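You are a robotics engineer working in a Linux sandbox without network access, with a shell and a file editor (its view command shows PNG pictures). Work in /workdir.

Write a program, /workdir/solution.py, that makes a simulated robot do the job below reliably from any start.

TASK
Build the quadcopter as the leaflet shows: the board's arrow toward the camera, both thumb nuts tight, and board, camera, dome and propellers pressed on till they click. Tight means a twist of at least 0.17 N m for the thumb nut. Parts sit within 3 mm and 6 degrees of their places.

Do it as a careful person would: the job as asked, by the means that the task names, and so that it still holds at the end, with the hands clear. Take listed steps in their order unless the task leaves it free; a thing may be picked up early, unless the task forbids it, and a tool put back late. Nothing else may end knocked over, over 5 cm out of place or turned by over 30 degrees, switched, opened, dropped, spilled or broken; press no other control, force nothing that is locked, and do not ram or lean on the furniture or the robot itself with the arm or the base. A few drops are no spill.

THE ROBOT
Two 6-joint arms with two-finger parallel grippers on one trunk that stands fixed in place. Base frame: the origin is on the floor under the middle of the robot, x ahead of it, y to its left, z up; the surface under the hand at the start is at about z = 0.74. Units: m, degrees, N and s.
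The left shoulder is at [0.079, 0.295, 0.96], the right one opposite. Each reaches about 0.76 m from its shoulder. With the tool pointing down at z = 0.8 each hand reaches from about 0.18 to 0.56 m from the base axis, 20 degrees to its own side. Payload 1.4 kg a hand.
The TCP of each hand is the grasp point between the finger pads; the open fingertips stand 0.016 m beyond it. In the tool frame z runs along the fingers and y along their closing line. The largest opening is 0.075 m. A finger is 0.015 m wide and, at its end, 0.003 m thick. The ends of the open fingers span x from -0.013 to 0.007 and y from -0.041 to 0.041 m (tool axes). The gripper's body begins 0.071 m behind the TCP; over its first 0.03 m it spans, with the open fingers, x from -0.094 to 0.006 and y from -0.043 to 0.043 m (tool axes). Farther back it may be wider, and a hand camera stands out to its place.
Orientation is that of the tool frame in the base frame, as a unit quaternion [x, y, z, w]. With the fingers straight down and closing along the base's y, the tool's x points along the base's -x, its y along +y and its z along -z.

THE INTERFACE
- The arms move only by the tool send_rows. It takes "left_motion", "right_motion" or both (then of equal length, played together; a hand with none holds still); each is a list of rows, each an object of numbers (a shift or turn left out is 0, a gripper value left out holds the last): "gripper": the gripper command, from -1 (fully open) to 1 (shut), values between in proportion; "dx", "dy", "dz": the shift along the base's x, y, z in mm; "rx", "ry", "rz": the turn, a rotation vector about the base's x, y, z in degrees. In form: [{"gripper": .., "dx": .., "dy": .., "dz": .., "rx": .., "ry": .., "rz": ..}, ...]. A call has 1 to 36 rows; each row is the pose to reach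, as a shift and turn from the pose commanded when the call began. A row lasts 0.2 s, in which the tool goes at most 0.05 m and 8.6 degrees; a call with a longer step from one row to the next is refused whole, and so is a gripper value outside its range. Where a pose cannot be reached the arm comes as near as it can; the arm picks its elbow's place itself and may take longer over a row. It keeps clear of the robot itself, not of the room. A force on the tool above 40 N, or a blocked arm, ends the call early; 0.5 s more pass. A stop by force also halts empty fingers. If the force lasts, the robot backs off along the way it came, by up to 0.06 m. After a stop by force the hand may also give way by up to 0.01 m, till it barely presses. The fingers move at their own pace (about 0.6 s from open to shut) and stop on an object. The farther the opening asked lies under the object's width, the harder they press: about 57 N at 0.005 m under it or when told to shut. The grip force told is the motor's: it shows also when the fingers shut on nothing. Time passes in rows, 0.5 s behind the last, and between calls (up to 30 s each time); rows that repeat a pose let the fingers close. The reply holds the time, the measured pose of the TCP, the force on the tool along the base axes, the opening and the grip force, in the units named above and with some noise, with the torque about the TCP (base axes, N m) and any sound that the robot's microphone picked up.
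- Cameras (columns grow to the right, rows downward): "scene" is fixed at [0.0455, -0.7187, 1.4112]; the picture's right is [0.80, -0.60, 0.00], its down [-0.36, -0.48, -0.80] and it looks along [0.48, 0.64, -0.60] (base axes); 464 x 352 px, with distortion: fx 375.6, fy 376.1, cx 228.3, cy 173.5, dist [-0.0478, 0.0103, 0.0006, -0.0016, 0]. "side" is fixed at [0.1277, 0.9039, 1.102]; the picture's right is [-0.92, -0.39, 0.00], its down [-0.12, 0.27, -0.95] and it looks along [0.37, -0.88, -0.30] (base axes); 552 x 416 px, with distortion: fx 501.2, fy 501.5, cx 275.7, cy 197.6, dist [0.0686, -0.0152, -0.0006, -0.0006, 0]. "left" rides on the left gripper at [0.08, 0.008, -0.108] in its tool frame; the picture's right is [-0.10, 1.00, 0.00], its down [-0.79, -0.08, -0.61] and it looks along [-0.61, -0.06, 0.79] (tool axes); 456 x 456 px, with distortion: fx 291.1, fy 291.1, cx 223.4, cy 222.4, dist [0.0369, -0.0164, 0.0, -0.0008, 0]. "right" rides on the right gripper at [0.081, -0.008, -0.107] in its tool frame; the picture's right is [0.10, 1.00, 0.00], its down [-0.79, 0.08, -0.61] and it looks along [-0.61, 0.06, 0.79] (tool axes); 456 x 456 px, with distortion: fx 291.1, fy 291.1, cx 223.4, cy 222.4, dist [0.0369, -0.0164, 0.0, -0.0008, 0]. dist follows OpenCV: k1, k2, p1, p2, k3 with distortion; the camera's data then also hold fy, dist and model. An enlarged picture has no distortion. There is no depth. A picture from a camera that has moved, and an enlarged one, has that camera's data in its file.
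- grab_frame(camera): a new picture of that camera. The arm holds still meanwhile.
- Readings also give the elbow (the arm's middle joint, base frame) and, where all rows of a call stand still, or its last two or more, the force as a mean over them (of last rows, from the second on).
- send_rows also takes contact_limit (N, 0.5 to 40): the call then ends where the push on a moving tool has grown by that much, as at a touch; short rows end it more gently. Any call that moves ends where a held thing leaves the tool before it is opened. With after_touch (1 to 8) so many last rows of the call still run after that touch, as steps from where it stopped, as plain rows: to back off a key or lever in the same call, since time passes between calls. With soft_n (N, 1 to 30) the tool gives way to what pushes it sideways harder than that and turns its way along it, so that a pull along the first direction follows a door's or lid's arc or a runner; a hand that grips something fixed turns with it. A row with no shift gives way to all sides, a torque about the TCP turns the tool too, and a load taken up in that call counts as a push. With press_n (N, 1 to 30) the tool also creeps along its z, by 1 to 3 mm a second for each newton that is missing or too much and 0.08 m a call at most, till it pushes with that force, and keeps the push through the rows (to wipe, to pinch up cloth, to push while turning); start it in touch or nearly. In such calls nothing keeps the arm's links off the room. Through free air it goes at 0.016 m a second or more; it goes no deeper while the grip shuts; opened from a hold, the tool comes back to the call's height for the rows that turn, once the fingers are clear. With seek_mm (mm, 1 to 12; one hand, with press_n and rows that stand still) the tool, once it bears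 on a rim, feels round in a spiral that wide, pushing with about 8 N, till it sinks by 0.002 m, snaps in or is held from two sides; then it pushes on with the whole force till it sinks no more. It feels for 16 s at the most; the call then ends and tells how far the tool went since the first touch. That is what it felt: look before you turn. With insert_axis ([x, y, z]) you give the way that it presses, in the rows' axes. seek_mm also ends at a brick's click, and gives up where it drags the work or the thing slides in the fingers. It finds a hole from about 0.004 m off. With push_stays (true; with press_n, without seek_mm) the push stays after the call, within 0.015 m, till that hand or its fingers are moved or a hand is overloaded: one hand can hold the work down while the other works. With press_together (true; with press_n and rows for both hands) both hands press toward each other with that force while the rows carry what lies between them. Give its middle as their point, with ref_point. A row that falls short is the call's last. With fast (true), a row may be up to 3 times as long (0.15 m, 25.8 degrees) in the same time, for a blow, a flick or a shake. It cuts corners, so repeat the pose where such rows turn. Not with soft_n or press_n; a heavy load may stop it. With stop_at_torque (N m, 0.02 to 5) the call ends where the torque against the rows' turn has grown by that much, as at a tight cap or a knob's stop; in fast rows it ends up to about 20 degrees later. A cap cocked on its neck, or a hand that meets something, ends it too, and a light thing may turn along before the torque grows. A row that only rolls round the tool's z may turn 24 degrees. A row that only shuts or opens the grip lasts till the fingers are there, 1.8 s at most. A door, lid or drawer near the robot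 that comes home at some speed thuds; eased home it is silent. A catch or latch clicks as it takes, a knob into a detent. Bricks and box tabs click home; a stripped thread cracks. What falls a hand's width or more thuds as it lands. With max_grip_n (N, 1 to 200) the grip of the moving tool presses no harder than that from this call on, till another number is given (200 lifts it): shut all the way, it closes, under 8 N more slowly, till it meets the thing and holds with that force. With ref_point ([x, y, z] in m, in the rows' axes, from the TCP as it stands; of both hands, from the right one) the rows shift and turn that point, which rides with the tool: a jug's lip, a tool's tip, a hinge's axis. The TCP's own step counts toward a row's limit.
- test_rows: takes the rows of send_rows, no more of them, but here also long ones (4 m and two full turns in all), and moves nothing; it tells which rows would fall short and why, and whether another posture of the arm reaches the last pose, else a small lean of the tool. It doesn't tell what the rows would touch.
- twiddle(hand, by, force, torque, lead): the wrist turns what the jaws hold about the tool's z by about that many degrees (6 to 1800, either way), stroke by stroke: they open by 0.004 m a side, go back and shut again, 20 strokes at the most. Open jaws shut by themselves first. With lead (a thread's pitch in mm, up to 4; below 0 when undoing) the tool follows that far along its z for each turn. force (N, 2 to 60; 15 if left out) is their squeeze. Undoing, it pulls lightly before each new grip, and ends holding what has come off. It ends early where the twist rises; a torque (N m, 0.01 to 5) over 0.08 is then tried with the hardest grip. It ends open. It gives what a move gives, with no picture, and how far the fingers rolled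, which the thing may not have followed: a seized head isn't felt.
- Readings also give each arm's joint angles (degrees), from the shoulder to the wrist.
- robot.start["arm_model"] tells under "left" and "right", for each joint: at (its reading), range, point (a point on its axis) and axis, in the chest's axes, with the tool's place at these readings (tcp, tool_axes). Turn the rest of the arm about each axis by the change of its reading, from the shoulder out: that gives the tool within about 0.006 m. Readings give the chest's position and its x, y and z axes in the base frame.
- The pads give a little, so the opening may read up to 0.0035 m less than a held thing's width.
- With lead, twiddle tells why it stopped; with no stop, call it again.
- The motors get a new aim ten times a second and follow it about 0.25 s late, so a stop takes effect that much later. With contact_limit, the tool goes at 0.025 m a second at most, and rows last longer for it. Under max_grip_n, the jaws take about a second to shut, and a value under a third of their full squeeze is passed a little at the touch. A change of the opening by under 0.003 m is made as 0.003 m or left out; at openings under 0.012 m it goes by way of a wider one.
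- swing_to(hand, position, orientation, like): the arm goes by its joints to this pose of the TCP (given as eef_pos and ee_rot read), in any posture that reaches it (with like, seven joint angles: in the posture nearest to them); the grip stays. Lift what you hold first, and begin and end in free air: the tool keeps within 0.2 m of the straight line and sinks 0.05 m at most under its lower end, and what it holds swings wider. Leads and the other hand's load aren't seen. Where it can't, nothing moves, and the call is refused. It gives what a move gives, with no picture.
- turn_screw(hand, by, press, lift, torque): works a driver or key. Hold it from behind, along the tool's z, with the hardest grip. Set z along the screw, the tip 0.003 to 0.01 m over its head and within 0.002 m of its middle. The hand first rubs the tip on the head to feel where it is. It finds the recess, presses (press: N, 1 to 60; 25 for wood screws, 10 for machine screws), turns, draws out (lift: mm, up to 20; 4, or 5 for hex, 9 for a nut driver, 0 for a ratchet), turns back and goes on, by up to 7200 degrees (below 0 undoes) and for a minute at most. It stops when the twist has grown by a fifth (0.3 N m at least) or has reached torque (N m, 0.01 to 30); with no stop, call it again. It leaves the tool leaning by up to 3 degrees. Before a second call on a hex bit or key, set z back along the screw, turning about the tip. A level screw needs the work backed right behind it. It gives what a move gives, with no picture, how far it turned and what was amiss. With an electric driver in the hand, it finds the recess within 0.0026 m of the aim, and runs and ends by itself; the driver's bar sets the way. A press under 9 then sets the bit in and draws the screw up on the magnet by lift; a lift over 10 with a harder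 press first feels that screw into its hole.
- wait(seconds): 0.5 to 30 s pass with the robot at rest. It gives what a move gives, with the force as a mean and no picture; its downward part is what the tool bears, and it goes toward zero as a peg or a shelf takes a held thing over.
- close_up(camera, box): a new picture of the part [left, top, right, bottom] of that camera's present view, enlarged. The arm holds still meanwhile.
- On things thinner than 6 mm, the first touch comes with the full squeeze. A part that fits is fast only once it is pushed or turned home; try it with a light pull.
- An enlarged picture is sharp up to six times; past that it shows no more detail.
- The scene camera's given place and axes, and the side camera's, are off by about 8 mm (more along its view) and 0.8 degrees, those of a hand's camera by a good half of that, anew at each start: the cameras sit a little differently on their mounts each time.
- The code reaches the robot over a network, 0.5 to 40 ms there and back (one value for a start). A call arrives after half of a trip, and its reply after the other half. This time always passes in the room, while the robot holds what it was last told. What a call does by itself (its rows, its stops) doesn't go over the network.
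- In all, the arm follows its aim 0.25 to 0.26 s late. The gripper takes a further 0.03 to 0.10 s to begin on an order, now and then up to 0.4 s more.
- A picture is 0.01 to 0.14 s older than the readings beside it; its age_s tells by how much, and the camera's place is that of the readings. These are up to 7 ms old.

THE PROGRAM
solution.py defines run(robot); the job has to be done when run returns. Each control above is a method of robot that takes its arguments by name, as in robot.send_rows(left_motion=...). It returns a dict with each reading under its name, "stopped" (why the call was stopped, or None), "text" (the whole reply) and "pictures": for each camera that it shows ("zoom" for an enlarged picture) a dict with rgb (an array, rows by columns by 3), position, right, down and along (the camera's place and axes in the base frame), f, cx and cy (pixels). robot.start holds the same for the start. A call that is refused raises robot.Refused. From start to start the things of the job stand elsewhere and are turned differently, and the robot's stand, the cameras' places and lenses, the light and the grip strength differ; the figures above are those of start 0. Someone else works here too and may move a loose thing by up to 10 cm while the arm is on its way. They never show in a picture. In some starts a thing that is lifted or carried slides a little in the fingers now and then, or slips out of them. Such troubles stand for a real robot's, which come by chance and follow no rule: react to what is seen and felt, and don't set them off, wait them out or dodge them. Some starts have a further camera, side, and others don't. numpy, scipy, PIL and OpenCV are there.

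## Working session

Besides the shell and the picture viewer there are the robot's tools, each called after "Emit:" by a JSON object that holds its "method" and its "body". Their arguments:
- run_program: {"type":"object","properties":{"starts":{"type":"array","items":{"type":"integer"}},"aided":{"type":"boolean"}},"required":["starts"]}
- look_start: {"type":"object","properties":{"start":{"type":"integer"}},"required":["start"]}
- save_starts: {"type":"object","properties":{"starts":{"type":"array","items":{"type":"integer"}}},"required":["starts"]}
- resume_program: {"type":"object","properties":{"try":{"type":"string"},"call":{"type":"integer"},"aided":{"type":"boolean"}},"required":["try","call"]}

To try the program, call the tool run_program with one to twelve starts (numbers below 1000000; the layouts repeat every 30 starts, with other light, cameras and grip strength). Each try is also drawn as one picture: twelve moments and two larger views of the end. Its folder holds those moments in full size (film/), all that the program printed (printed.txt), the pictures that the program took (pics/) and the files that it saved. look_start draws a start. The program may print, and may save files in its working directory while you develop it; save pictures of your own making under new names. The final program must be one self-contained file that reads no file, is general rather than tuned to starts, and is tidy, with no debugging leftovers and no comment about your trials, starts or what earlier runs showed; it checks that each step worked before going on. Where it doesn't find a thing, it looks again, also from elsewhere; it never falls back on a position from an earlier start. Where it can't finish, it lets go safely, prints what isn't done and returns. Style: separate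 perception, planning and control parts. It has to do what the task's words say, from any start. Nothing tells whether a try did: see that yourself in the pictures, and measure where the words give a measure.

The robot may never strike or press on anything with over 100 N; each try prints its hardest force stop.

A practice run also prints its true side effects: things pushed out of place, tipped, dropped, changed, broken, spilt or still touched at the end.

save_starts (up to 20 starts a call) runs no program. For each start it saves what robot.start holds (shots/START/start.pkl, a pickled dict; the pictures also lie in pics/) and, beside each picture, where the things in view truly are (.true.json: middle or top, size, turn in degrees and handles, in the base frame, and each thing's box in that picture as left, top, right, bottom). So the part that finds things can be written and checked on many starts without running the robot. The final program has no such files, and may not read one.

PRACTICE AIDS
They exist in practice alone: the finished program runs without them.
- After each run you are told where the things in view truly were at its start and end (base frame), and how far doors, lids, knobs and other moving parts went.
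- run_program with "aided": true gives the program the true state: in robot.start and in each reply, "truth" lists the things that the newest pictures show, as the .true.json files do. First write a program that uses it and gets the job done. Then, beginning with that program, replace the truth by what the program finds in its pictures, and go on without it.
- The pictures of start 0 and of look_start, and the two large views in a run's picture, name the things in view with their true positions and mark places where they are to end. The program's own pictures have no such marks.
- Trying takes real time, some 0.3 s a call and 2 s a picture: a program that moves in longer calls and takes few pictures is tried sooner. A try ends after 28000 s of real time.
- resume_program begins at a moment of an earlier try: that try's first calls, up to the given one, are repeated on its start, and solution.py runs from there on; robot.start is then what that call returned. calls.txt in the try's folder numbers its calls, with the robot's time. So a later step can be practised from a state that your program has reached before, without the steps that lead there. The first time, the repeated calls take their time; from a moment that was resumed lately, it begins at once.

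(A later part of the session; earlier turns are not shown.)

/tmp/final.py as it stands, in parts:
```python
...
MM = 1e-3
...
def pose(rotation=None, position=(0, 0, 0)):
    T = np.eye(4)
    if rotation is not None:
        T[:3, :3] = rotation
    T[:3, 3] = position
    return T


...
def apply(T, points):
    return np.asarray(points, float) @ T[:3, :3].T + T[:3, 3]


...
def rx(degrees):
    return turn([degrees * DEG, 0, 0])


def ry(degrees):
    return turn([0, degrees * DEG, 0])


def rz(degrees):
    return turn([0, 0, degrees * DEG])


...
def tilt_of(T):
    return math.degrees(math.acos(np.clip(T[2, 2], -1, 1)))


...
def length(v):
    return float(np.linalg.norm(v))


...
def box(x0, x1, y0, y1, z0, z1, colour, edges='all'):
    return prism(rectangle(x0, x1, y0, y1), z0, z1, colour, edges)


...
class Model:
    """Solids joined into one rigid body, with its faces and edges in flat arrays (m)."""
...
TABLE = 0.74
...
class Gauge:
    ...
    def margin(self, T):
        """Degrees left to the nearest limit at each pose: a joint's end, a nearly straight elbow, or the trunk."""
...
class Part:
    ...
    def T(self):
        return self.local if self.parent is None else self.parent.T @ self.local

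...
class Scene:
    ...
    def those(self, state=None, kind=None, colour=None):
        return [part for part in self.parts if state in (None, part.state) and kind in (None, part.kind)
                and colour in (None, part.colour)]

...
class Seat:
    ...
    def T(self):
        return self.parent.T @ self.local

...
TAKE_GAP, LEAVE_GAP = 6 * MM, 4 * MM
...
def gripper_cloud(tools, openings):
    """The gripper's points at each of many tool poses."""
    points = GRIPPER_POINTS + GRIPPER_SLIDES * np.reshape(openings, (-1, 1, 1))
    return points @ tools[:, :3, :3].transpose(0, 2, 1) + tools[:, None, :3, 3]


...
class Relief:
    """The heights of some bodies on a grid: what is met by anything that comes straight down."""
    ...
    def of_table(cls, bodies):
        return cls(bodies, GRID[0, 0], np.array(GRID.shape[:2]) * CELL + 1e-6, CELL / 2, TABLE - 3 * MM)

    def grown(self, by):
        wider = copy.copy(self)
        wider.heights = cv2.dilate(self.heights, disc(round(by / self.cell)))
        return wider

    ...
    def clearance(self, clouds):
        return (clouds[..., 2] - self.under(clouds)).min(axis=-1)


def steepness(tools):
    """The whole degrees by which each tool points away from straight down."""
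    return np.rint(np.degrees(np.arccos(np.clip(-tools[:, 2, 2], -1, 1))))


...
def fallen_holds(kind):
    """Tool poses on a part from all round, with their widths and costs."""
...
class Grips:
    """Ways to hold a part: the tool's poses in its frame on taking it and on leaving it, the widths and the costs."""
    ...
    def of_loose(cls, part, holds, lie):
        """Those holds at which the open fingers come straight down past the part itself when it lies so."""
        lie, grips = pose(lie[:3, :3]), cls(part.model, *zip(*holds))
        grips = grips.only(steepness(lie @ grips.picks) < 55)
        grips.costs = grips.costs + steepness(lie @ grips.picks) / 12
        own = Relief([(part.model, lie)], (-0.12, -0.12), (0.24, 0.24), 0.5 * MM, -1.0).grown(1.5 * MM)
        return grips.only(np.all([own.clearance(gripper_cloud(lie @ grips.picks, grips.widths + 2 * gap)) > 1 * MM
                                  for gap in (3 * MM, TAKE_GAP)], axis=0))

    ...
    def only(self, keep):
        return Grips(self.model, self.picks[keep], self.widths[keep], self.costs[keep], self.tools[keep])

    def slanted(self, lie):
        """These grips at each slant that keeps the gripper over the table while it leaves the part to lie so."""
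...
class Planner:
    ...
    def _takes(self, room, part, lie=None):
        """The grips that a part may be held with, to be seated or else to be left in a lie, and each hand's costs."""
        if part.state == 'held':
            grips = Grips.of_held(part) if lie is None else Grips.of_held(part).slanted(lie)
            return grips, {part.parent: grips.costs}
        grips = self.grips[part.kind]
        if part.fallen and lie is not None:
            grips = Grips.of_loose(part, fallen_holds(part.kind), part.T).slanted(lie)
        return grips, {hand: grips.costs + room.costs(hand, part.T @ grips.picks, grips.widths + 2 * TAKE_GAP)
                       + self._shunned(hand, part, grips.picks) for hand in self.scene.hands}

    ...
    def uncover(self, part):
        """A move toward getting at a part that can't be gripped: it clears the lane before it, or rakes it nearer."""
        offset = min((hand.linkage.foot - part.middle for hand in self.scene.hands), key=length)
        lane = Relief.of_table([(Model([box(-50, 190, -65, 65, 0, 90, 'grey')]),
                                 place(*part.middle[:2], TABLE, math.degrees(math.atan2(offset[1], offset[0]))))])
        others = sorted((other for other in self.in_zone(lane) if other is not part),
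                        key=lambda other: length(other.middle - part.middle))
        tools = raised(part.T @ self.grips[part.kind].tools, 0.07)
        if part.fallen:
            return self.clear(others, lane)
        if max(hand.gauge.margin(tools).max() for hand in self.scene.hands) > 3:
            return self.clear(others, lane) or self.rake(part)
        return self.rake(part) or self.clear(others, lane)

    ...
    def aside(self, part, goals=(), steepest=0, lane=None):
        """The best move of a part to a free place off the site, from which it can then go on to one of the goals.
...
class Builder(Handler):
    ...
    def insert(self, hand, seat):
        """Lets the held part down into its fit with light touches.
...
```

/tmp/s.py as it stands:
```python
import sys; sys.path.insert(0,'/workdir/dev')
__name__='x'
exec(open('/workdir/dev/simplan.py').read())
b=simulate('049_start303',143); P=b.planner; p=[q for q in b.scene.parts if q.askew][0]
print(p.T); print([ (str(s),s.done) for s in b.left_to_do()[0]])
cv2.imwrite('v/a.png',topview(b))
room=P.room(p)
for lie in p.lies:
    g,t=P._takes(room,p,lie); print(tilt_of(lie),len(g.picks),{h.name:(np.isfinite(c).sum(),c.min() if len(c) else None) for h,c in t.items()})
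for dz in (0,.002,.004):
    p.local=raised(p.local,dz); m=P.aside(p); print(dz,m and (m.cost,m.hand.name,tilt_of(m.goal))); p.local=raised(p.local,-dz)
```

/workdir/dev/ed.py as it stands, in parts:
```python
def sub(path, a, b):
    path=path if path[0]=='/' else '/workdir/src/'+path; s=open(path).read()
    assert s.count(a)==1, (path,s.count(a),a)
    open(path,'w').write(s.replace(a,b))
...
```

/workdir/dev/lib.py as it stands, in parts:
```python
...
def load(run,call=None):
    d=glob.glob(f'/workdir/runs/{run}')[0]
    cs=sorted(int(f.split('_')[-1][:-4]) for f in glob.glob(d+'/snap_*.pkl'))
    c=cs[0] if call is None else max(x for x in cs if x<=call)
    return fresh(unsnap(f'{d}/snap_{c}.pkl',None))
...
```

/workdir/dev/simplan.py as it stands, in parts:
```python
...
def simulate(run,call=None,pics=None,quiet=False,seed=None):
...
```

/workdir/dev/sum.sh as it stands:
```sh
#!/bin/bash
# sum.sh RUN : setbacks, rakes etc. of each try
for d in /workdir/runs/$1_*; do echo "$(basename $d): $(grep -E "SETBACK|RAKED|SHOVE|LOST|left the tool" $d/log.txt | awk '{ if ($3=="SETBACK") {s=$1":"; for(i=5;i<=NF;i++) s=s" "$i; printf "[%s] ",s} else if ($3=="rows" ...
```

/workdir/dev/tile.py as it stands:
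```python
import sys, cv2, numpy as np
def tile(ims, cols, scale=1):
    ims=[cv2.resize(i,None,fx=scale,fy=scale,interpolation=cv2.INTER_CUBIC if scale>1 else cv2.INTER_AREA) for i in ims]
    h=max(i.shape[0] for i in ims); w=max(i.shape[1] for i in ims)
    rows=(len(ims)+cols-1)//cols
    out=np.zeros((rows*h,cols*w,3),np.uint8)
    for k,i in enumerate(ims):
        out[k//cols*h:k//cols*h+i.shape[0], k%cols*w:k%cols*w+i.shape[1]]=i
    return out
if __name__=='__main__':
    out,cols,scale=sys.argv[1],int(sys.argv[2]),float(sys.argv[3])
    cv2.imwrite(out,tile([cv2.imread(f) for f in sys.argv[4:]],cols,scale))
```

View /workdir/v/a.png

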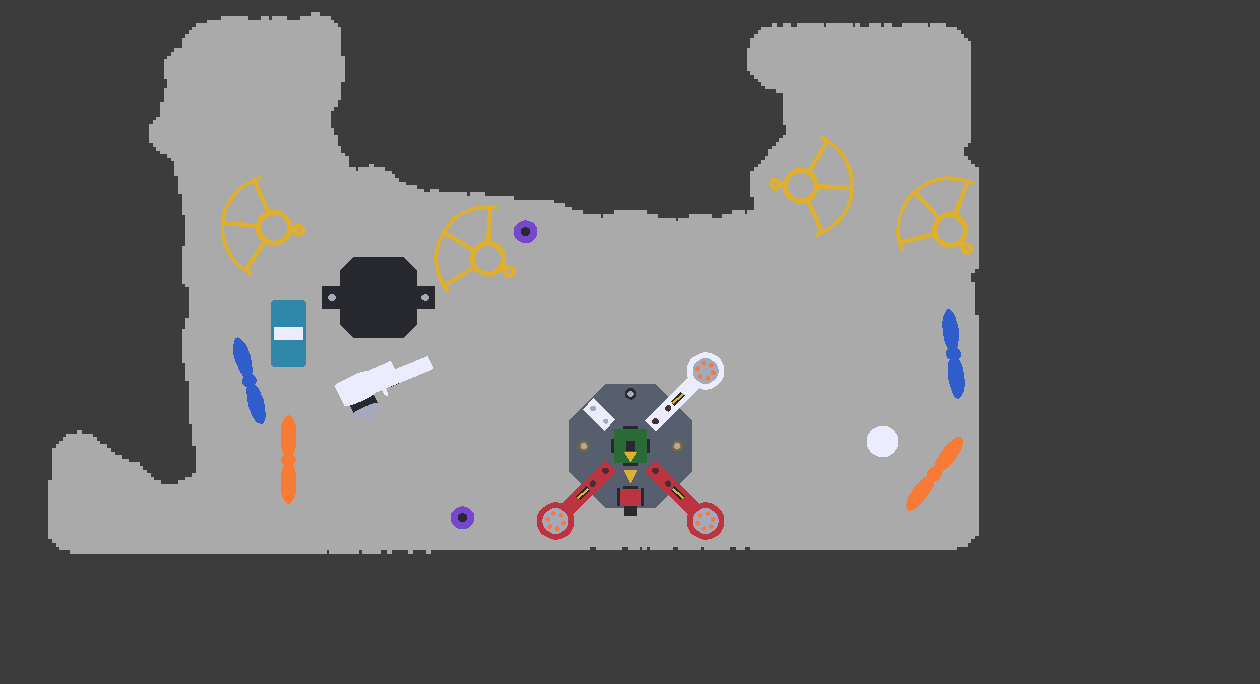

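```bash
cd /workdir; export OMP_NUM_THREADS=1 OPENBLAS_NUM_THREADS=1; cat >> /tmp/s.py <<'E'
for q in b.scene.those('loose'):
    if q is not p and length(q.middle-p.middle)<.2:
        q.state='unseen'; m=P.aside(p); print('without',q,round(length(q.middle-p.middle),3),m and (m.cost,m.hand.name,tilt_of(m.goal))); q.state='loose'
for q in b.scene.those('loose'):
    if q is not p: q.state='unseen'
m=P.aside(p); print('alone',m and (m.cost,m.hand.name,tilt_of(m.goal)))
g=Grips.of_loose(p,fallen_holds('arm'),p.T); print(len(g.picks), steepness(p.T@g.picks), g.widths, b.hands[0].gauge.margin(p.T@g.picks))
for lie in p.lies[:3]:
    s=g.slanted(lie); print(len(s.picks),s.widths,steepness(p.T@s.picks),b.hands[0].gauge.margin(p.T@s.picks))
E
python3 /tmp/s.py | tail -n +14
```

```text
without black plate 0.102 None
without teal battery 0.127 None
without yellow guard 0.18 None
without blue prop 0.155 None
without orange prop 0.137 None
without purple nut 0.166 None
alone None
1 [8.] [0.03] [-38.84]
2 [0.03 0.03] [8. 8.] [-38.84 -38.84]
0 [] [] []
10 [0.03 0.03 0.03 0.03 0.03 0.03 0.03 0.03 0.03 0.03] [8. 8. 8. 8. 8. 8. 8. 8. 8. 8.] [-38.84 -38.84 -38.84 -38.84 -38.84 -38.84 -38.84 -38.84 -38.84 -38.84]
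```

```bash
cd /workdir; export OMP_NUM_THREADS=1 OPENBLAS_NUM_THREADS=1; cat > /tmp/s.py <<'E'
exec(open('/workdir/dev/lib.py').read())
b=load('049_start303',143); P=b.planner; p=[q for q in b.scene.parts if q.askew][0]; T0=p.T.copy()
for q in b.scene.those('loose'):
    if q is not p and q.kind!='hub': q.state='unseen'
b.scene.hub.local=P.site
G=float(sys.argv[1])
def of_loose(cls, part, holds, lie):
    lie, grips = pose(lie[:3, :3]), cls(part.model, *zip(*holds))
    grips = grips.only(steepness(lie @ grips.picks) < 55)
    grips.costs = grips.costs + steepness(lie @ grips.picks) / 12
    own = Relief([(part.model, lie)], (-0.12, -0.12), (0.24, 0.24), 0.5 * MM, -1.0).grown(1.5 * MM)
    return grips.only(np.all([own.clearance(gripper_cloud(lie @ grips.picks, grips.widths + 2 * gap)) > 1 * MM for gap in (G * MM, TAKE_GAP)], axis=0))
Grips.of_loose=classmethod(of_loose)
g=Grips.of_loose(p,fallen_holds('arm'),p.T); print(G,len(g.picks),np.unique(g.widths*1000),P.aside(p) is not None)
rng=np.random.default_rng(0)
for lean in (0,-5,5,-10,10):
    out=[]
    for k in range(14):
        side=rng.choice([-1,1]); R=rz(rng.uniform(0,360))@ry(-8)@rx(90*side+lean*side)
        T=pose(R,(rng.uniform(.3,.5),rng.choice([-1,1])*rng.uniform(.2,.4),0)); T[2,3]=TABLE-apply(T,p.model.corners)[:,2].min(); p.local=T
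        m=P.aside(p); out.append('-' if m is None else 'U' if tilt_of(m.goal)<20 else 's')
    print(G,lean,''.join(out),flush=True)
E
(timeout 550 python3 /tmp/s.py 3 > /tmp/o1 2>&1) & (timeout 550 python3 /tmp/s.py 5 > /tmp/o2 2>&1); wait; cat /tmp/o1 /tmp/o2
```

```text
3.0 1 [27.9] False
3.0 0 UUUUUUUUUUUUUU
3.0 -5 -UUUUUU--UU-UU
3.0 5 UUUUUUUUUUUUUU
3.0 -10 U-UU-U------UU
3.0 10 U--Uss--UU-s--
5.0 18 [24.4 27.9] True
5.0 0 UUUUUUUUUUUUUU
5.0 -5 UUUUUUUUUUUUUU
5.0 5 UUUUUUUUUUUUUU
5.0 -10 UUUUUUUUUUUUUU
5.0 10 UUUUUUUUUUUUUU
```

```bash
cd /workdir; export OMP_NUM_THREADS=1 OPENBLAS_NUM_THREADS=1; cat > /tmp/e.py <<'E'
import sys; sys.path.insert(0,'/workdir/dev')
from ed import *
sub('h_plan.py','''    def of_loose(cls, part, holds, lie):
        """Those holds at which the open fingers come straight down past the part itself when it lies so."""
''','''    def of_loose(cls, part, holds, lie, least_gap=3 * MM):
        """Those holds at which the open fingers come straight down past the part itself when it lies so."""
''')
sub('h_plan.py',"for gap in (3 * MM, TAKE_GAP)], axis=0))","for gap in (least_gap, TAKE_GAP)], axis=0))")
sub('h_plan.py',"grips = Grips.of_loose(part, fallen_holds(part.kind), part.T).slanted(lie)","grips = Grips.of_loose(part, fallen_holds(part.kind), part.T, 5 * MM).slanted(lie)")
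sub('h_plan.py',"""        lane = Relief.of_table([(Model([box(-50, 190, -65, 65, 0, 90, 'grey')]),
""","""        extent = (-110, 130, -110, 110) if part.fallen else (-50, 190, -65, 65)
        lane = Relief.of_table([(Model([box(*extent, 0, 90, 'grey')]),
""")
sub('h_plan.py',"it clears the lane before it, or rakes it nearer.","it clears the way to it, or rakes it nearer.")
E
python3 /tmp/e.py; python3 dev/final.py; cat > /tmp/s.py <<'E'
import sys; sys.path.insert(0,'/workdir/dev')
__name__='x'
exec(open('/workdir/dev/simplan.py').read())
simulate(sys.argv[1],int(sys.argv[2]))
E
(timeout 500 python3 /tmp/s.py 049_start303 143 2>&1 | tail -5 | cut -c1-900) & (timeout 500 python3 /tmp/s.py 049_start301 280 2>&1 | tail -5 | cut -c1-900); wait; dev/full.sh 30; df -h /workdir | tail -1
```

```text
2510 lines
unused ['run']
undefined []
049_start301 28 [395.   0.] 5s prop>90 board>0 hub>24 battery>32 nut>0 plate>0 dome>48
049_start303 31 [365.   0.] 9s arm>90 board>0 dome>0 hub>24 plate>40 camera>40 nut>40 guard!7 guard>48 guard>32 guard>48
/dev/vda        252G   40G   42G  49% /
```

Emit:
{"method": "run_program", "body": {"starts": [202,206,207,208,209,210,211,212,213,214,215,216]}}

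```text
start 202: the program ran to its end; ended at 1249 s after 1245 calls; force stops 0; side effects: none; picture: runs/051_start202/film.png
truly, at the start (base frame, m): quadcopter hub middle [0.5, -0.065, 0.773], turned -90.0 degrees; motor arm middle [0.348, -0.24, 0.765], turned 141.0 degrees; rotor guard middle [0.659, -0.271, 0.754], turned -68.0 degrees; motor arm middle [0.4, 0.167, 0.765], turned 67.0 degrees; rotor guard middle [0.515, 0.169, 0.754], turned 87.0 degrees; motor arm middle [0.618, 0.006, 0.765], turned 69.0 degrees; rotor guard middle [0.533, 0.306, 0.754], turned 92.0 degrees; motor arm middle [0.486, -0.318, 0.765], turned -83.0 degrees; rotor guard middle [0.641, -0.402, 0.754], turned -88.0 degrees; top plate middle [0.49, -0.2, 0.748], turned 0.0 degrees; flight battery middle [0.3, -0.052, 0.755], turned 2.0 degrees; kit propeller middle [0.451, -0.434, 0.748], turned 14.0 degrees; kit propeller middle [0.42, 0.308, 0.748], turned 111.0 degrees; kit propeller middle [0.305, 0.109, 0.748], turned -89.0 degrees; kit propeller middle [0.301, -0.361, 0.748], turned -27.0 degrees; control board middle [0.336, 0.299, 0.745], turned 123.0 degrees
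truly, at the end (base frame, m): quadcopter hub middle [0.37, -0.035, 0.773], turned -94.0 degrees; motor arm middle [0.306, -0.09, 0.766], turned -139.0 degrees; rotor guard middle [0.457, -0.13, 0.778], turned -47.0 degrees; motor arm middle [0.314, 0.029, 0.766], turned 132.0 degrees; rotor guard middle [0.284, 0.062, 0.778], turned 132.0 degrees; motor arm middle [0.433, 0.022, 0.766], turned 43.0 degrees; rotor guard middle [0.466, 0.052, 0.778], turned 43.0 degrees; motor arm middle [0.426, -0.098, 0.766], turned -47.0 degrees; rotor guard middle [0.272, -0.119, 0.778], turned -139.0 degrees; top plate middle [0.37, -0.035, 0.772], turned -94.0 degrees; flight battery middle [0.37, -0.035, 0.783], turned -94.0 degrees; kit propeller middle [0.281, -0.111, 0.791], turned 40.0 degrees; kit propeller middle [0.292, 0.053, 0.791], turned 133.0 degrees; kit propeller middle [0.457, 0.045, 0.791], turned 42.0 degrees; kit propeller middle [0.449, -0.122, 0.791], turned -46.0 degrees; control board middle [0.37, -0.035, 0.756], turned -94.0 degrees
Setback: the red camera does not lie as planned.
Setback: the right hand was stopped.
Setback: the right hand was stopped.
Setback: the right hand was stopped on its way.

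start 206: the program ran to its end; ended at 1321 s after 1312 calls; force stops 0; side effects: none; picture: runs/051_start206/film.png
truly, at the start (base frame, m): quadcopter hub middle [0.507, -0.07, 0.773], turned -92.0 degrees; motor arm middle [0.44, -0.336, 0.765], turned -125.0 degrees; rotor guard middle [0.57, -0.294, 0.754], turned -89.0 degrees; motor arm middle [0.319, 0.231, 0.765], turned 94.0 degrees; rotor guard middle [0.565, 0.137, 0.754], turned -176.0 degrees; motor arm middle [0.463, 0.2, 0.765], turned 76.0 degrees; rotor guard middle [0.58, 0.284, 0.754], turned 163.0 degrees; motor arm middle [0.314, -0.19, 0.765], turned -34.0 degrees; rotor guard middle [0.8, -0.303, 0.754], turned -176.0 degrees; top plate middle [0.49, -0.2, 0.748], turned 0.0 degrees; flight battery middle [0.446, 0.067, 0.755], turned -157.0 degrees; kit propeller middle [0.343, -0.329, 0.748], turned -102.0 degrees; kit propeller middle [0.37, 0.209, 0.748], turned -89.0 degrees; kit propeller middle [0.443, 0.303, 0.748], turned -9.0 degrees; kit propeller middle [0.336, -0.441, 0.748], turned -157.0 degrees; control board middle [0.35, 0.025, 0.745], turned 160.0 degrees
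truly, at the end (base frame, m): quadcopter hub middle [0.37, -0.042, 0.773], turned -96.0 degrees; motor arm middle [0.304, -0.096, 0.766], turned -140.0 degrees; rotor guard middle [0.454, -0.14, 0.778], turned -48.0 degrees; motor arm middle [0.316, 0.023, 0.766], turned 130.0 degrees; rotor guard middle [0.287, 0.057, 0.778], turned 129.0 degrees; motor arm middle [0.435, 0.012, 0.766], turned 41.0 degrees; rotor guard middle [0.469, 0.041, 0.778], turned 41.0 degrees; motor arm middle [0.425, -0.107, 0.766], turned -48.0 degrees; rotor guard middle [0.269, -0.125, 0.778], turned -140.0 degrees; top plate middle [0.37, -0.042, 0.772], turned -96.0 degrees; flight battery middle [0.37, -0.042, 0.783], turned -96.0 degrees; kit propeller middle [0.279, -0.117, 0.791], turned -141.0 degrees; kit propeller middle [0.294, 0.048, 0.791], turned -50.0 degrees; kit propeller middle [0.459, 0.034, 0.791], turned -140.0 degrees; kit propeller middle [0.446, -0.131, 0.791], turned 132.0 degrees; control board middle [0.37, -0.042, 0.756], turned -96.0 degrees
Setback: the red camera is not where it was.

start 207: the program ran to its end; ended at 1268 s after 1255 calls; force stops 0; side effects: none; picture: runs/051_start207/film.png
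truly, at the start (base frame, m): quadcopter hub middle [0.45, -0.065, 0.773], turned -90.0 degrees; motor arm middle [0.275, -0.355, 0.765], turned -117.0 degrees; rotor guard middle [0.548, -0.31, 0.754], turned -93.0 degrees; motor arm middle [0.264, 0.159, 0.765], turned 112.0 degrees; rotor guard middle [0.515, 0.081, 0.754], turned -90.0 degrees; motor arm middle [0.388, 0.106, 0.765], turned -176.0 degrees; rotor guard middle [0.551, 0.281, 0.754], turned 90.0 degrees; motor arm middle [0.402, -0.323, 0.765], turned 135.0 degrees; rotor guard middle [0.641, -0.437, 0.754], turned 80.0 degrees; top plate middle [0.44, -0.2, 0.748], turned 0.0 degrees; flight battery middle [0.59, -0.093, 0.755], turned -81.0 degrees; kit propeller middle [0.386, -0.449, 0.748], turned -18.0 degrees; kit propeller middle [0.384, 0.221, 0.748], turned 60.0 degrees; kit propeller middle [0.687, 0.241, 0.748], turned 82.0 degrees; kit propeller middle [0.513, -0.447, 0.748], turned 86.0 degrees; control board middle [0.291, -0.168, 0.745], turned -112.0 degrees
truly, at the end (base frame, m): quadcopter hub middle [0.369, 0.01, 0.773], turned -95.0 degrees; motor arm middle [0.305, -0.046, 0.766], turned -137.0 degrees; rotor guard middle [0.273, -0.076, 0.778], turned -138.0 degrees; motor arm middle [0.314, 0.074, 0.766], turned 132.0 degrees; rotor guard middle [0.467, 0.095, 0.778], turned 41.0 degrees; motor arm middle [0.433, 0.065, 0.766], turned 42.0 degrees; rotor guard middle [0.284, 0.107, 0.778], turned 132.0 degrees; motor arm middle [0.423, -0.055, 0.766], turned -51.0 degrees; rotor guard middle [0.452, -0.09, 0.778], turned -50.0 degrees; top plate middle [0.37, 0.009, 0.772], turned -95.0 degrees; flight battery middle [0.37, 0.01, 0.783], turned -95.0 degrees; kit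 propeller middle [0.281, -0.069, 0.791], turned 41.0 degrees; kit propeller middle [0.292, 0.098, 0.791], turned -47.0 degrees; kit propeller middle [0.457, 0.087, 0.791], turned -140.0 degrees; kit propeller middle [0.444, -0.081, 0.791], turned -50.0 degrees; control board middle [0.369, 0.01, 0.756], turned -95.0 degrees
Setback: the red arm does not lie as planned.
Setback: the yellow guard is not held as it should be.

start 208: the program ran to its end; ended at 1096 s after 1083 calls; force stops 0; side effects: none; picture: runs/051_start208/film.png
truly, at the start (base frame, m): quadcopter hub middle [0.553, -0.101, 0.773], turned 83.0 degrees; motor arm middle [0.284, -0.193, 0.765], turned -67.0 degrees; rotor guard middle [0.523, -0.336, 0.754], turned -104.0 degrees; motor arm middle [0.344, 0.099, 0.765], turned 77.0 degrees; rotor guard middle [0.546, 0.1, 0.754], turned 96.0 degrees; motor arm middle [0.276, 0.252, 0.765], turned 37.0 degrees; rotor guard middle [0.576, 0.239, 0.754], turned 86.0 degrees; motor arm middle [0.395, -0.337, 0.765], turned -94.0 degrees; rotor guard middle [0.543, -0.497, 0.754], turned 145.0 degrees; top plate middle [0.402, -0.162, 0.748], turned -101.0 degrees; flight battery middle [0.4, -0.044, 0.755], turned -95.0 degrees; kit propeller middle [0.29, -0.427, 0.748], turned 23.0 degrees; kit propeller middle [0.239, 0.089, 0.748], turned 99.0 degrees; kit propeller middle [0.442, 0.254, 0.748], turned 0.0 degrees; kit propeller middle [0.343, -0.508, 0.748], turned -1.0 degrees; control board middle [0.299, -0.017, 0.745], turned -51.0 degrees
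truly, at the end (base frame, m): quadcopter hub middle [0.352, -0.05, 0.773], turned -97.0 degrees; motor arm middle [0.285, -0.102, 0.766], turned -141.0 degrees; rotor guard middle [0.251, -0.131, 0.778], turned -140.0 degrees; motor arm middle [0.3, 0.017, 0.766], turned 128.0 degrees; rotor guard middle [0.272, 0.052, 0.778], turned 128.0 degrees; motor arm middle [0.418, 0.003, 0.766], turned 40.0 degrees; rotor guard middle [0.453, 0.031, 0.778], turned 39.0 degrees; motor arm middle [0.405, -0.116, 0.766], turned -50.0 degrees; rotor guard middle [0.434, -0.15, 0.778], turned -50.0 degrees; top plate middle [0.352, -0.05, 0.772], turned -98.0 degrees; flight battery middle [0.351, -0.05, 0.783], turned -98.0 degrees; kit propeller middle [0.26, -0.123, 0.791], turned 39.0 degrees; kit propeller middle [0.279, 0.043, 0.791], turned 129.0 degrees; kit propeller middle [0.443, 0.024, 0.791], turned -142.0 degrees; kit propeller middle [0.426, -0.141, 0.791], turned -48.0 degrees; control board middle [0.352, -0.05, 0.756], turned -98.0 degrees

start 209: the program ran to its end; ended at 1194 s after 1162 calls; force stops 0; side effects: none; picture: runs/051_start209/film.png
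truly, at the start (base frame, m): quadcopter hub middle [0.574, 0.066, 0.773], turned 98.0 degrees; motor arm middle [0.332, -0.266, 0.765], turned -107.0 degrees; rotor guard middle [0.585, -0.192, 0.754], turned -90.0 degrees; motor arm middle [0.328, 0.371, 0.765], turned -101.0 degrees; rotor guard middle [0.578, 0.253, 0.754], turned 90.0 degrees; motor arm middle [0.477, 0.292, 0.765], turned 91.0 degrees; rotor guard middle [0.699, 0.386, 0.754], turned -91.0 degrees; motor arm middle [0.471, -0.258, 0.765], turned -89.0 degrees; rotor guard middle [0.617, -0.325, 0.754], turned 28.0 degrees; top plate middle [0.523, -0.075, 0.748], turned 5.0 degrees; flight battery middle [0.34, 0.182, 0.755], turned -5.0 degrees; kit propeller middle [0.391, -0.002, 0.748], turned -126.0 degrees; kit propeller middle [0.474, 0.16, 0.748], turned -91.0 degrees; kit propeller middle [0.566, 0.434, 0.748], turned 10.0 degrees; kit propeller middle [0.475, -0.354, 0.748], turned -175.0 degrees; control board middle [0.401, 0.275, 0.745], turned 133.0 degrees
truly, at the end (base frame, m): quadcopter hub middle [0.359, -0.004, 0.773], turned -94.0 degrees; motor arm middle [0.295, -0.059, 0.766], turned -139.0 degrees; rotor guard middle [0.446, -0.1, 0.778], turned -46.0 degrees; motor arm middle [0.304, 0.061, 0.766], turned 131.0 degrees; rotor guard middle [0.456, 0.083, 0.778], turned 42.0 degrees; motor arm middle [0.423, 0.053, 0.766], turned 43.0 degrees; rotor guard middle [0.261, -0.089, 0.778], turned -139.0 degrees; motor arm middle [0.415, -0.067, 0.765], turned -47.0 degrees; rotor guard middle [0.275, 0.094, 0.778], turned 132.0 degrees; top plate middle [0.36, -0.004, 0.772], turned 85.0 degrees; flight battery middle [0.359, -0.004, 0.783], turned -95.0 degrees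; kit propeller middle [0.271, -0.081, 0.791], turned -140.0 degrees; kit propeller middle [0.283, 0.085, 0.791], turned -48.0 degrees; kit propeller middle [0.447, 0.075, 0.791], turned 41.0 degrees; kit propeller middle [0.438, -0.091, 0.791], turned 135.0 degrees; control board middle [0.359, -0.004, 0.756], turned -94.0 degrees
Setback: the green board does not lie as planned.

start 210: the program ran to its end; ended at 1171 s after 1140 calls; force stops 0; side effects: none; picture: runs/051_start210/film.png
truly, at the start (base frame, m): quadcopter hub middle [0.515, 0.034, 0.773], turned 179.0 degrees; motor arm middle [0.477, -0.193, 0.765], turned -165.0 degrees; rotor guard middle [0.454, -0.354, 0.754], turned 132.0 degrees; motor arm middle [0.459, 0.146, 0.765], turned -178.0 degrees; rotor guard middle [0.621, 0.267, 0.754], turned 89.0 degrees; motor arm middle [0.481, 0.264, 0.765], turned 92.0 degrees; rotor guard middle [0.596, 0.393, 0.754], turned -78.0 degrees; motor arm middle [0.634, -0.167, 0.765], turned -113.0 degrees; rotor guard middle [0.678, -0.345, 0.754], turned -71.0 degrees; top plate middle [0.49, -0.1, 0.748], turned 0.0 degrees; flight battery middle [0.295, 0.305, 0.755], turned 24.0 degrees; kit propeller middle [0.295, -0.302, 0.748], turned -96.0 degrees; kit propeller middle [0.364, 0.382, 0.748], turned 175.0 degrees; kit propeller middle [0.442, 0.426, 0.748], turned 1.0 degrees; kit propeller middle [0.374, 0.022, 0.748], turned 3.0 degrees; control board middle [0.372, 0.31, 0.745], turned 150.0 degrees
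truly, at the end (base frame, m): quadcopter hub middle [0.372, -0.001, 0.773], turned -95.0 degrees; motor arm middle [0.309, -0.057, 0.766], turned -137.0 degrees; rotor guard middle [0.458, -0.098, 0.778], turned -47.0 degrees; motor arm middle [0.318, 0.064, 0.766], turned 129.0 degrees; rotor guard middle [0.469, 0.084, 0.778], turned 42.0 degrees; motor arm middle [0.437, 0.054, 0.766], turned 42.0 degrees; rotor guard middle [0.277, -0.088, 0.778], turned -137.0 degrees; motor arm middle [0.428, -0.065, 0.766], turned -48.0 degrees; rotor guard middle [0.29, 0.099, 0.778], turned 129.0 degrees; top plate middle [0.372, 0.0, 0.772], turned -95.0 degrees; flight battery middle [0.371, 0.0, 0.783], turned 85.0 degrees; kit propeller middle [0.285, -0.079, 0.791], turned -137.0 degrees; kit propeller middle [0.298, 0.089, 0.791], turned 130.0 degrees; kit propeller middle [0.461, 0.076, 0.791], turned 41.0 degrees; kit propeller middle [0.45, -0.09, 0.791], turned -46.0 degrees; control board middle [0.372, -0.001, 0.756], turned -95.0 degrees
Setback: the blue prop is not held as it should be.

start 211: the program ran to its end; ended at 1293 s after 1303 calls; force stops 0; side effects: none; picture: runs/051_start211/film.png
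truly, at the start (base frame, m): quadcopter hub middle [0.455, -0.007, 0.773], turned -76.0 degrees; motor arm middle [0.413, -0.27, 0.765], turned -89.0 degrees; rotor guard middle [0.568, -0.235, 0.754], turned -81.0 degrees; motor arm middle [0.277, 0.347, 0.765], turned -48.0 degrees; rotor guard middle [0.522, 0.197, 0.754], turned 154.0 degrees; motor arm middle [0.399, 0.174, 0.765], turned 110.0 degrees; rotor guard middle [0.576, 0.336, 0.754], turned 97.0 degrees; motor arm middle [0.343, -0.421, 0.765], turned 6.0 degrees; rotor guard middle [0.597, -0.371, 0.754], turned -84.0 degrees; top plate middle [0.44, -0.15, 0.748], turned 0.0 degrees; flight battery middle [0.605, -0.102, 0.755], turned -87.0 degrees; kit propeller middle [0.312, -0.329, 0.748], turned -23.0 degrees; kit propeller middle [0.399, 0.308, 0.748], turned 9.0 degrees; kit propeller middle [0.416, 0.381, 0.748], turned 6.0 degrees; kit propeller middle [0.311, -0.216, 0.748], turned 124.0 degrees; control board middle [0.314, 0.063, 0.745], turned 84.0 degrees
truly, at the end (base frame, m): quadcopter hub middle [0.4, -0.008, 0.773], turned -96.0 degrees; motor arm middle [0.335, -0.062, 0.766], turned -138.0 degrees; rotor guard middle [0.302, -0.092, 0.778], turned -139.0 degrees; motor arm middle [0.346, 0.057, 0.766], turned 131.0 degrees; rotor guard middle [0.317, 0.091, 0.778], turned 131.0 degrees; motor arm middle [0.466, 0.047, 0.766], turned 41.0 degrees; rotor guard middle [0.5, 0.076, 0.778], turned 40.0 degrees; motor arm middle [0.453, -0.074, 0.766], turned -52.0 degrees; rotor guard middle [0.482, -0.109, 0.778], turned -51.0 degrees; top plate middle [0.401, -0.007, 0.772], turned -97.0 degrees; flight battery middle [0.401, -0.008, 0.783], turned -97.0 degrees; kit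 propeller middle [0.311, -0.084, 0.791], turned 41.0 degrees; kit propeller middle [0.324, 0.082, 0.791], turned -48.0 degrees; kit propeller middle [0.49, 0.068, 0.791], turned -140.0 degrees; kit propeller middle [0.474, -0.1, 0.791], turned 129.0 degrees; control board middle [0.4, -0.008, 0.756], turned -96.0 degrees

start 212: the program ran to its end; ended at 1173 s after 1173 calls; force stops 0; side effects: none; picture: runs/051_start212/film.png
truly, at the start (base frame, m): quadcopter hub middle [0.361, 0.173, 0.773], turned -72.0 degrees; motor arm middle [0.359, -0.213, 0.765], turned 0.0 degrees; rotor guard middle [0.585, -0.192, 0.754], turned -90.0 degrees; motor arm middle [0.357, 0.314, 0.765], turned 17.0 degrees; rotor guard middle [0.605, 0.209, 0.754], turned 61.0 degrees; motor arm middle [0.52, 0.059, 0.765], turned 134.0 degrees; rotor guard middle [0.596, 0.359, 0.754], turned 101.0 degrees; motor arm middle [0.323, -0.337, 0.765], turned -21.0 degrees; rotor guard middle [0.718, -0.258, 0.754], turned -157.0 degrees; top plate middle [0.499, -0.079, 0.748], turned -21.0 degrees; flight battery middle [0.642, -0.072, 0.755], turned -178.0 degrees; kit propeller middle [0.459, -0.339, 0.748], turned 20.0 degrees; kit propeller middle [0.414, 0.38, 0.748], turned 4.0 degrees; kit propeller middle [0.439, 0.431, 0.748], turned 0.0 degrees; kit propeller middle [0.55, -0.318, 0.748], turned 82.0 degrees; control board middle [0.304, 0.427, 0.745], turned -86.0 degrees
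truly, at the end (base frame, m): quadcopter hub middle [0.376, 0.02, 0.773], turned -96.0 degrees; motor arm middle [0.31, -0.034, 0.766], turned -140.0 degrees; rotor guard middle [0.459, -0.079, 0.778], turned -50.0 degrees; motor arm middle [0.322, 0.086, 0.766], turned 129.0 degrees; rotor guard middle [0.474, 0.104, 0.778], turned 40.0 degrees; motor arm middle [0.441, 0.075, 0.766], turned 41.0 degrees; rotor guard middle [0.276, -0.062, 0.778], turned -140.0 degrees; motor arm middle [0.43, -0.045, 0.766], turned -49.0 degrees; rotor guard middle [0.294, 0.12, 0.778], turned 129.0 degrees; top plate middle [0.376, 0.019, 0.772], turned -96.0 degrees; flight battery middle [0.376, 0.019, 0.783], turned 83.0 degrees; kit propeller middle [0.285, -0.055, 0.791], turned 39.0 degrees; kit propeller middle [0.301, 0.111, 0.791], turned -50.0 degrees; kit propeller middle [0.465, 0.096, 0.791], turned 40.0 degrees; kit propeller middle [0.451, -0.07, 0.791], turned -49.0 degrees; control board middle [0.376, 0.02, 0.756], turned -96.0 degrees
Setback: the right hand was stopped.

start 213: the program ran to its end; ended at 1212 s after 1203 calls; force stops 0; side effects: none; picture: runs/051_start213/film.png
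truly, at the start (base frame, m): quadcopter hub middle [0.482, 0.038, 0.773], turned -95.0 degrees; motor arm middle [0.373, -0.203, 0.765], turned 152.0 degrees; rotor guard middle [0.66, -0.21, 0.754], turned -93.0 degrees; motor arm middle [0.401, 0.291, 0.765], turned 92.0 degrees; rotor guard middle [0.579, 0.253, 0.754], turned 64.0 degrees; motor arm middle [0.47, 0.287, 0.765], turned 90.0 degrees; rotor guard middle [0.617, 0.398, 0.754], turned 84.0 degrees; motor arm middle [0.476, -0.225, 0.765], turned -78.0 degrees; rotor guard middle [0.62, -0.355, 0.754], turned 42.0 degrees; top plate middle [0.49, -0.1, 0.748], turned 0.0 degrees; flight battery middle [0.444, 0.192, 0.755], turned -78.0 degrees; kit propeller middle [0.341, -0.346, 0.748], turned -38.0 degrees; kit propeller middle [0.446, 0.414, 0.748], turned 17.0 degrees; kit propeller middle [0.336, 0.266, 0.748], turned 83.0 degrees; kit propeller middle [0.474, -0.367, 0.748], turned 8.0 degrees; control board middle [0.364, 0.012, 0.745], turned 148.0 degrees
truly, at the end (base frame, m): quadcopter hub middle [0.376, 0.001, 0.773], turned -97.0 degrees; motor arm middle [0.31, -0.053, 0.766], turned -139.0 degrees; rotor guard middle [0.459, -0.098, 0.778], turned -49.0 degrees; motor arm middle [0.323, 0.067, 0.766], turned 128.0 degrees; rotor guard middle [0.296, 0.102, 0.778], turned 128.0 degrees; motor arm middle [0.442, 0.054, 0.766], turned 40.0 degrees; rotor guard middle [0.476, 0.082, 0.778], turned 40.0 degrees; motor arm middle [0.43, -0.065, 0.766], turned -49.0 degrees; rotor guard middle [0.277, -0.083, 0.778], turned -139.0 degrees; top plate middle [0.375, 0.001, 0.772], turned 83.0 degrees; flight battery middle [0.374, 0.001, 0.783], turned -97.0 degrees; kit propeller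 middle [0.285, -0.075, 0.791], turned -140.0 degrees; kit propeller middle [0.303, 0.093, 0.791], turned -51.0 degrees; kit propeller middle [0.467, 0.075, 0.791], turned 40.0 degrees; kit propeller middle [0.451, -0.09, 0.791], turned -49.0 degrees; control board middle [0.376, 0.001, 0.756], turned -97.0 degrees

start 214: the program ran to its end; ended at 1192 s after 1207 calls; force stops 0; side effects: none; picture: runs/051_start214/film.png
truly, at the start (base frame, m): quadcopter hub middle [0.484, 0.092, 0.773], turned -91.0 degrees; motor arm middle [0.356, -0.156, 0.765], turned -66.0 degrees; rotor guard middle [0.626, -0.115, 0.754], turned -83.0 degrees; motor arm middle [0.366, 0.393, 0.765], turned 95.0 degrees; rotor guard middle [0.616, 0.289, 0.754], turned 7.0 degrees; motor arm middle [0.485, 0.35, 0.765], turned 91.0 degrees; rotor guard middle [0.589, 0.429, 0.754], turned 87.0 degrees; motor arm middle [0.461, -0.166, 0.765], turned -89.0 degrees; rotor guard middle [0.683, -0.257, 0.754], turned -97.0 degrees; top plate middle [0.49, -0.05, 0.748], turned 0.0 degrees; flight battery middle [0.498, 0.224, 0.755], turned 27.0 degrees; kit propeller middle [0.333, -0.282, 0.748], turned 122.0 degrees; kit propeller middle [0.365, 0.258, 0.748], turned -89.0 degrees; kit propeller middle [0.465, 0.474, 0.748], turned -6.0 degrees; kit propeller middle [0.529, -0.234, 0.748], turned 116.0 degrees; control board middle [0.424, 0.252, 0.745], turned -78.0 degrees
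truly, at the end (base frame, m): quadcopter hub middle [0.369, 0.002, 0.773], turned -94.0 degrees; motor arm middle [0.306, -0.054, 0.766], turned -137.0 degrees; rotor guard middle [0.282, 0.098, 0.778], turned 132.0 degrees; motor arm middle [0.313, 0.065, 0.766], turned 133.0 degrees; rotor guard middle [0.273, -0.085, 0.778], turned -138.0 degrees; motor arm middle [0.432, 0.059, 0.766], turned 43.0 degrees; rotor guard middle [0.464, 0.089, 0.778], turned 43.0 degrees; motor arm middle [0.426, -0.061, 0.766], turned -47.0 degrees; rotor guard middle [0.456, -0.093, 0.778], turned -47.0 degrees; top plate middle [0.369, 0.003, 0.772], turned -94.0 degrees; flight battery middle [0.368, 0.003, 0.783], turned 85.0 degrees; kit propeller middle [0.282, -0.077, 0.791], turned 42.0 degrees; kit propeller middle [0.29, 0.09, 0.791], turned -47.0 degrees; kit propeller middle [0.456, 0.081, 0.791], turned 43.0 degrees; kit propeller middle [0.448, -0.085, 0.791], turned -46.0 degrees; control board middle [0.369, 0.002, 0.756], turned -94.0 degrees

start 215: the program ran to its end; ended at 1146 s after 1108 calls; force stops 0; side effects: none; picture: runs/051_start215/film.png
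truly, at the start (base frame, m): quadcopter hub middle [0.45, -0.015, 0.773], turned -90.0 degrees; motor arm middle [0.314, -0.292, 0.765], turned -125.0 degrees; rotor guard middle [0.539, -0.169, 0.754], turned -147.0 degrees; motor arm middle [0.293, 0.314, 0.765], turned -8.0 degrees; rotor guard middle [0.59, 0.215, 0.754], turned 85.0 degrees; motor arm middle [0.375, 0.138, 0.765], turned -61.0 degrees; rotor guard middle [0.546, 0.347, 0.754], turned 77.0 degrees; motor arm middle [0.418, -0.284, 0.765], turned -97.0 degrees; rotor guard middle [0.576, -0.386, 0.754], turned -92.0 degrees; top plate middle [0.295, 0.001, 0.748], turned 9.0 degrees; flight battery middle [0.577, 0.084, 0.755], turned -49.0 degrees; kit propeller middle [0.534, -0.288, 0.748], turned 10.0 degrees; kit propeller middle [0.423, 0.352, 0.748], turned -73.0 degrees; kit propeller middle [0.302, 0.378, 0.748], turned -169.0 degrees; kit propeller middle [0.308, -0.163, 0.748], turned 179.0 degrees; control board middle [0.255, 0.216, 0.745], turned 9.0 degrees
truly, at the end (base frame, m): quadcopter hub middle [0.354, -0.003, 0.773], turned -93.0 degrees; motor arm middle [0.292, -0.061, 0.766], turned -136.0 degrees; rotor guard middle [0.443, -0.096, 0.778], turned -45.0 degrees; motor arm middle [0.296, 0.059, 0.766], turned 133.0 degrees; rotor guard middle [0.265, 0.091, 0.778], turned 134.0 degrees; motor arm middle [0.416, 0.054, 0.766], turned 44.0 degrees; rotor guard middle [0.448, 0.085, 0.778], turned 43.0 degrees; motor arm middle [0.412, -0.065, 0.766], turned -45.0 degrees; rotor guard middle [0.259, -0.092, 0.778], turned -136.0 degrees; top plate middle [0.354, -0.004, 0.772], turned -93.0 degrees; flight battery middle [0.354, -0.003, 0.783], turned -93.0 degrees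; kit propeller middle [0.268, -0.084, 0.791], turned 43.0 degrees; kit propeller middle [0.274, 0.083, 0.791], turned -45.0 degrees; kit propeller middle [0.439, 0.077, 0.791], turned -137.0 degrees; kit propeller middle [0.435, -0.088, 0.791], turned 136.0 degrees; control board middle [0.354, -0.003, 0.756], turned -93.0 degrees

start 216: the program ran to its end; ended at 1204 s after 1206 calls; force stops 0; side effects: none; picture: runs/051_start216/film.png
truly, at the start (base frame, m): quadcopter hub middle [0.477, -0.106, 0.773], turned -90.0 degrees; motor arm middle [0.32, -0.23, 0.765], turned -109.0 degrees; rotor guard middle [0.629, -0.321, 0.754], turned 166.0 degrees; motor arm middle [0.32, 0.235, 0.765], turned 3.0 degrees; rotor guard middle [0.632, 0.088, 0.754], turned 96.0 degrees; motor arm middle [0.429, 0.138, 0.765], turned 93.0 degrees; rotor guard middle [0.651, 0.241, 0.754], turned -4.0 degrees; motor arm middle [0.485, -0.363, 0.765], turned -89.0 degrees; rotor guard middle [0.732, -0.5, 0.754], turned 149.0 degrees; top plate middle [0.479, -0.238, 0.748], turned -2.0 degrees; flight battery middle [0.468, 0.023, 0.755], turned -110.0 degrees; kit propeller middle [0.359, -0.459, 0.748], turned 14.0 degrees; kit propeller middle [0.34, 0.093, 0.748], turned 136.0 degrees; kit propeller middle [0.488, 0.265, 0.748], turned 16.0 degrees; kit propeller middle [0.326, -0.346, 0.748], turned -30.0 degrees; control board middle [0.662, -0.114, 0.745], turned 158.0 degrees
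truly, at the end (base frame, m): quadcopter hub middle [0.375, 0.005, 0.773], turned -96.0 degrees; motor arm middle [0.31, -0.049, 0.766], turned -141.0 degrees; rotor guard middle [0.275, -0.077, 0.778], turned -141.0 degrees; motor arm middle [0.322, 0.07, 0.766], turned 129.0 degrees; rotor guard middle [0.474, 0.088, 0.778], turned 41.0 degrees; motor arm middle [0.44, 0.059, 0.766], turned 42.0 degrees; rotor guard middle [0.459, -0.094, 0.778], turned -50.0 degrees; motor arm middle [0.43, -0.06, 0.766], turned -49.0 degrees; rotor guard middle [0.293, 0.105, 0.778], turned 129.0 degrees; top plate middle [0.376, 0.004, 0.772], turned -96.0 degrees; flight battery middle [0.376, 0.004, 0.783], turned -96.0 degrees; kit propeller middle [0.284, -0.069, 0.791], turned 38.0 degrees; kit propeller middle [0.301, 0.096, 0.791], turned 130.0 degrees; kit propeller middle [0.465, 0.081, 0.791], turned 41.0 degrees; kit propeller middle [0.451, -0.085, 0.791], turned -49.0 degrees; control board middle [0.375, 0.005, 0.756], turned -97.0 degrees
Setback: the orange prop is not where it was.
```

```bash
cd /workdir; rm -rf /tmp/src_051; cp -r src /tmp/src_051; dev/sum.sh 051; echo; echo "heading flips:"; grep -h " heading " runs/051_*/log.txt | python3 -c "
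import sys,re
n=0;ms=[]
for l in sys.stdin:
    s=[float(x) for x in re.findall(r'\[(.*)\]',l)[0].split()]; n+=1; ms.append(s[0]-max(s[1:]))
    if s[0]-max(s[1:])<.07: print(l.strip())
print(n,min(ms))"; for d in runs/051_*; do echo "$(basename $d) clicks: $(grep -E " (PRESS|SHOVE) " $d/log.txt | grep -c True) forces: $(grep -E " (PRESS|SHOVE) " $d/log.txt | grep True | awk '{printf "%s ",($3=="SHOVE"?"S":$4)}')"; done
```

```text
051_start202: 97:LOST-camera [99: red camera does not lie as planned] 151:LEFT [151: right hand was stopped] 1150:LEFT [1150: right hand was stopped] 1164:LEFT [1164: right hand was stopped on its way] 
051_start206: 212:LOST-camera [212: red camera is not where it was] 393:RAKED-guard 
051_start207: 63:LOST-board 322:LOST-arm [324: red arm does not lie as planned] [827: yellow guard is not held as it should be] 
051_start208: 747:LOST-battery 
051_start209: [184: green board does not lie as planned] 1088:LEFT 
051_start210: [929: blue prop is not held as it should be] 
051_start211: 491:LOST-guard 885:LOST-dome 967:LOST-battery 
051_start212: 287:RAKED-battery 1038:LEFT [1038: right hand was stopped] 
051_start213: 
051_start214: 
051_start215: 
051_start216: 307:RAKED-guard 1099:LOST-prop [1099: orange prop is not where it was] 

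heading flips:
29 17s heading green board [0.73 0.67 0.62 0.68]
30 19s heading green board [0.69 0.59 0.69 0.7 ]
184 180s heading green board [0.68 0.78 0.69 0.91]
149 -0.22999999999999998
051_start202 clicks: 7 forces: 30 30 15 15 23 23 30 
051_start206 clicks: 7 forces: 23 23 23 23 15 23 23 
051_start207 clicks: 7 forces: 30 23 15 23 23 15 23 
051_start208 clicks: 7 forces: 23 23 23 23 23 23 30 
051_start209 clicks: 7 forces: 30 23 30 23 15 23 30 
051_start210 clicks: 7 forces: 23 23 23 23 15 23 30 
051_start211 clicks: 7 forces: 23 23 23 23 23 23 23 
051_start212 clicks: 7 forces: 23 30 23 23 15 23 30 
051_start213 clicks: 7 forces: 23 23 23 15 30 15 30 
051_start214 clicks: 7 forces: 23 30 23 15 23 15 23 
051_start215 clicks: 7 forces: 23 23 23 23 30 23 23 
051_start216 clicks: 7 forces: 23 30 23 23 15 30 23 
```

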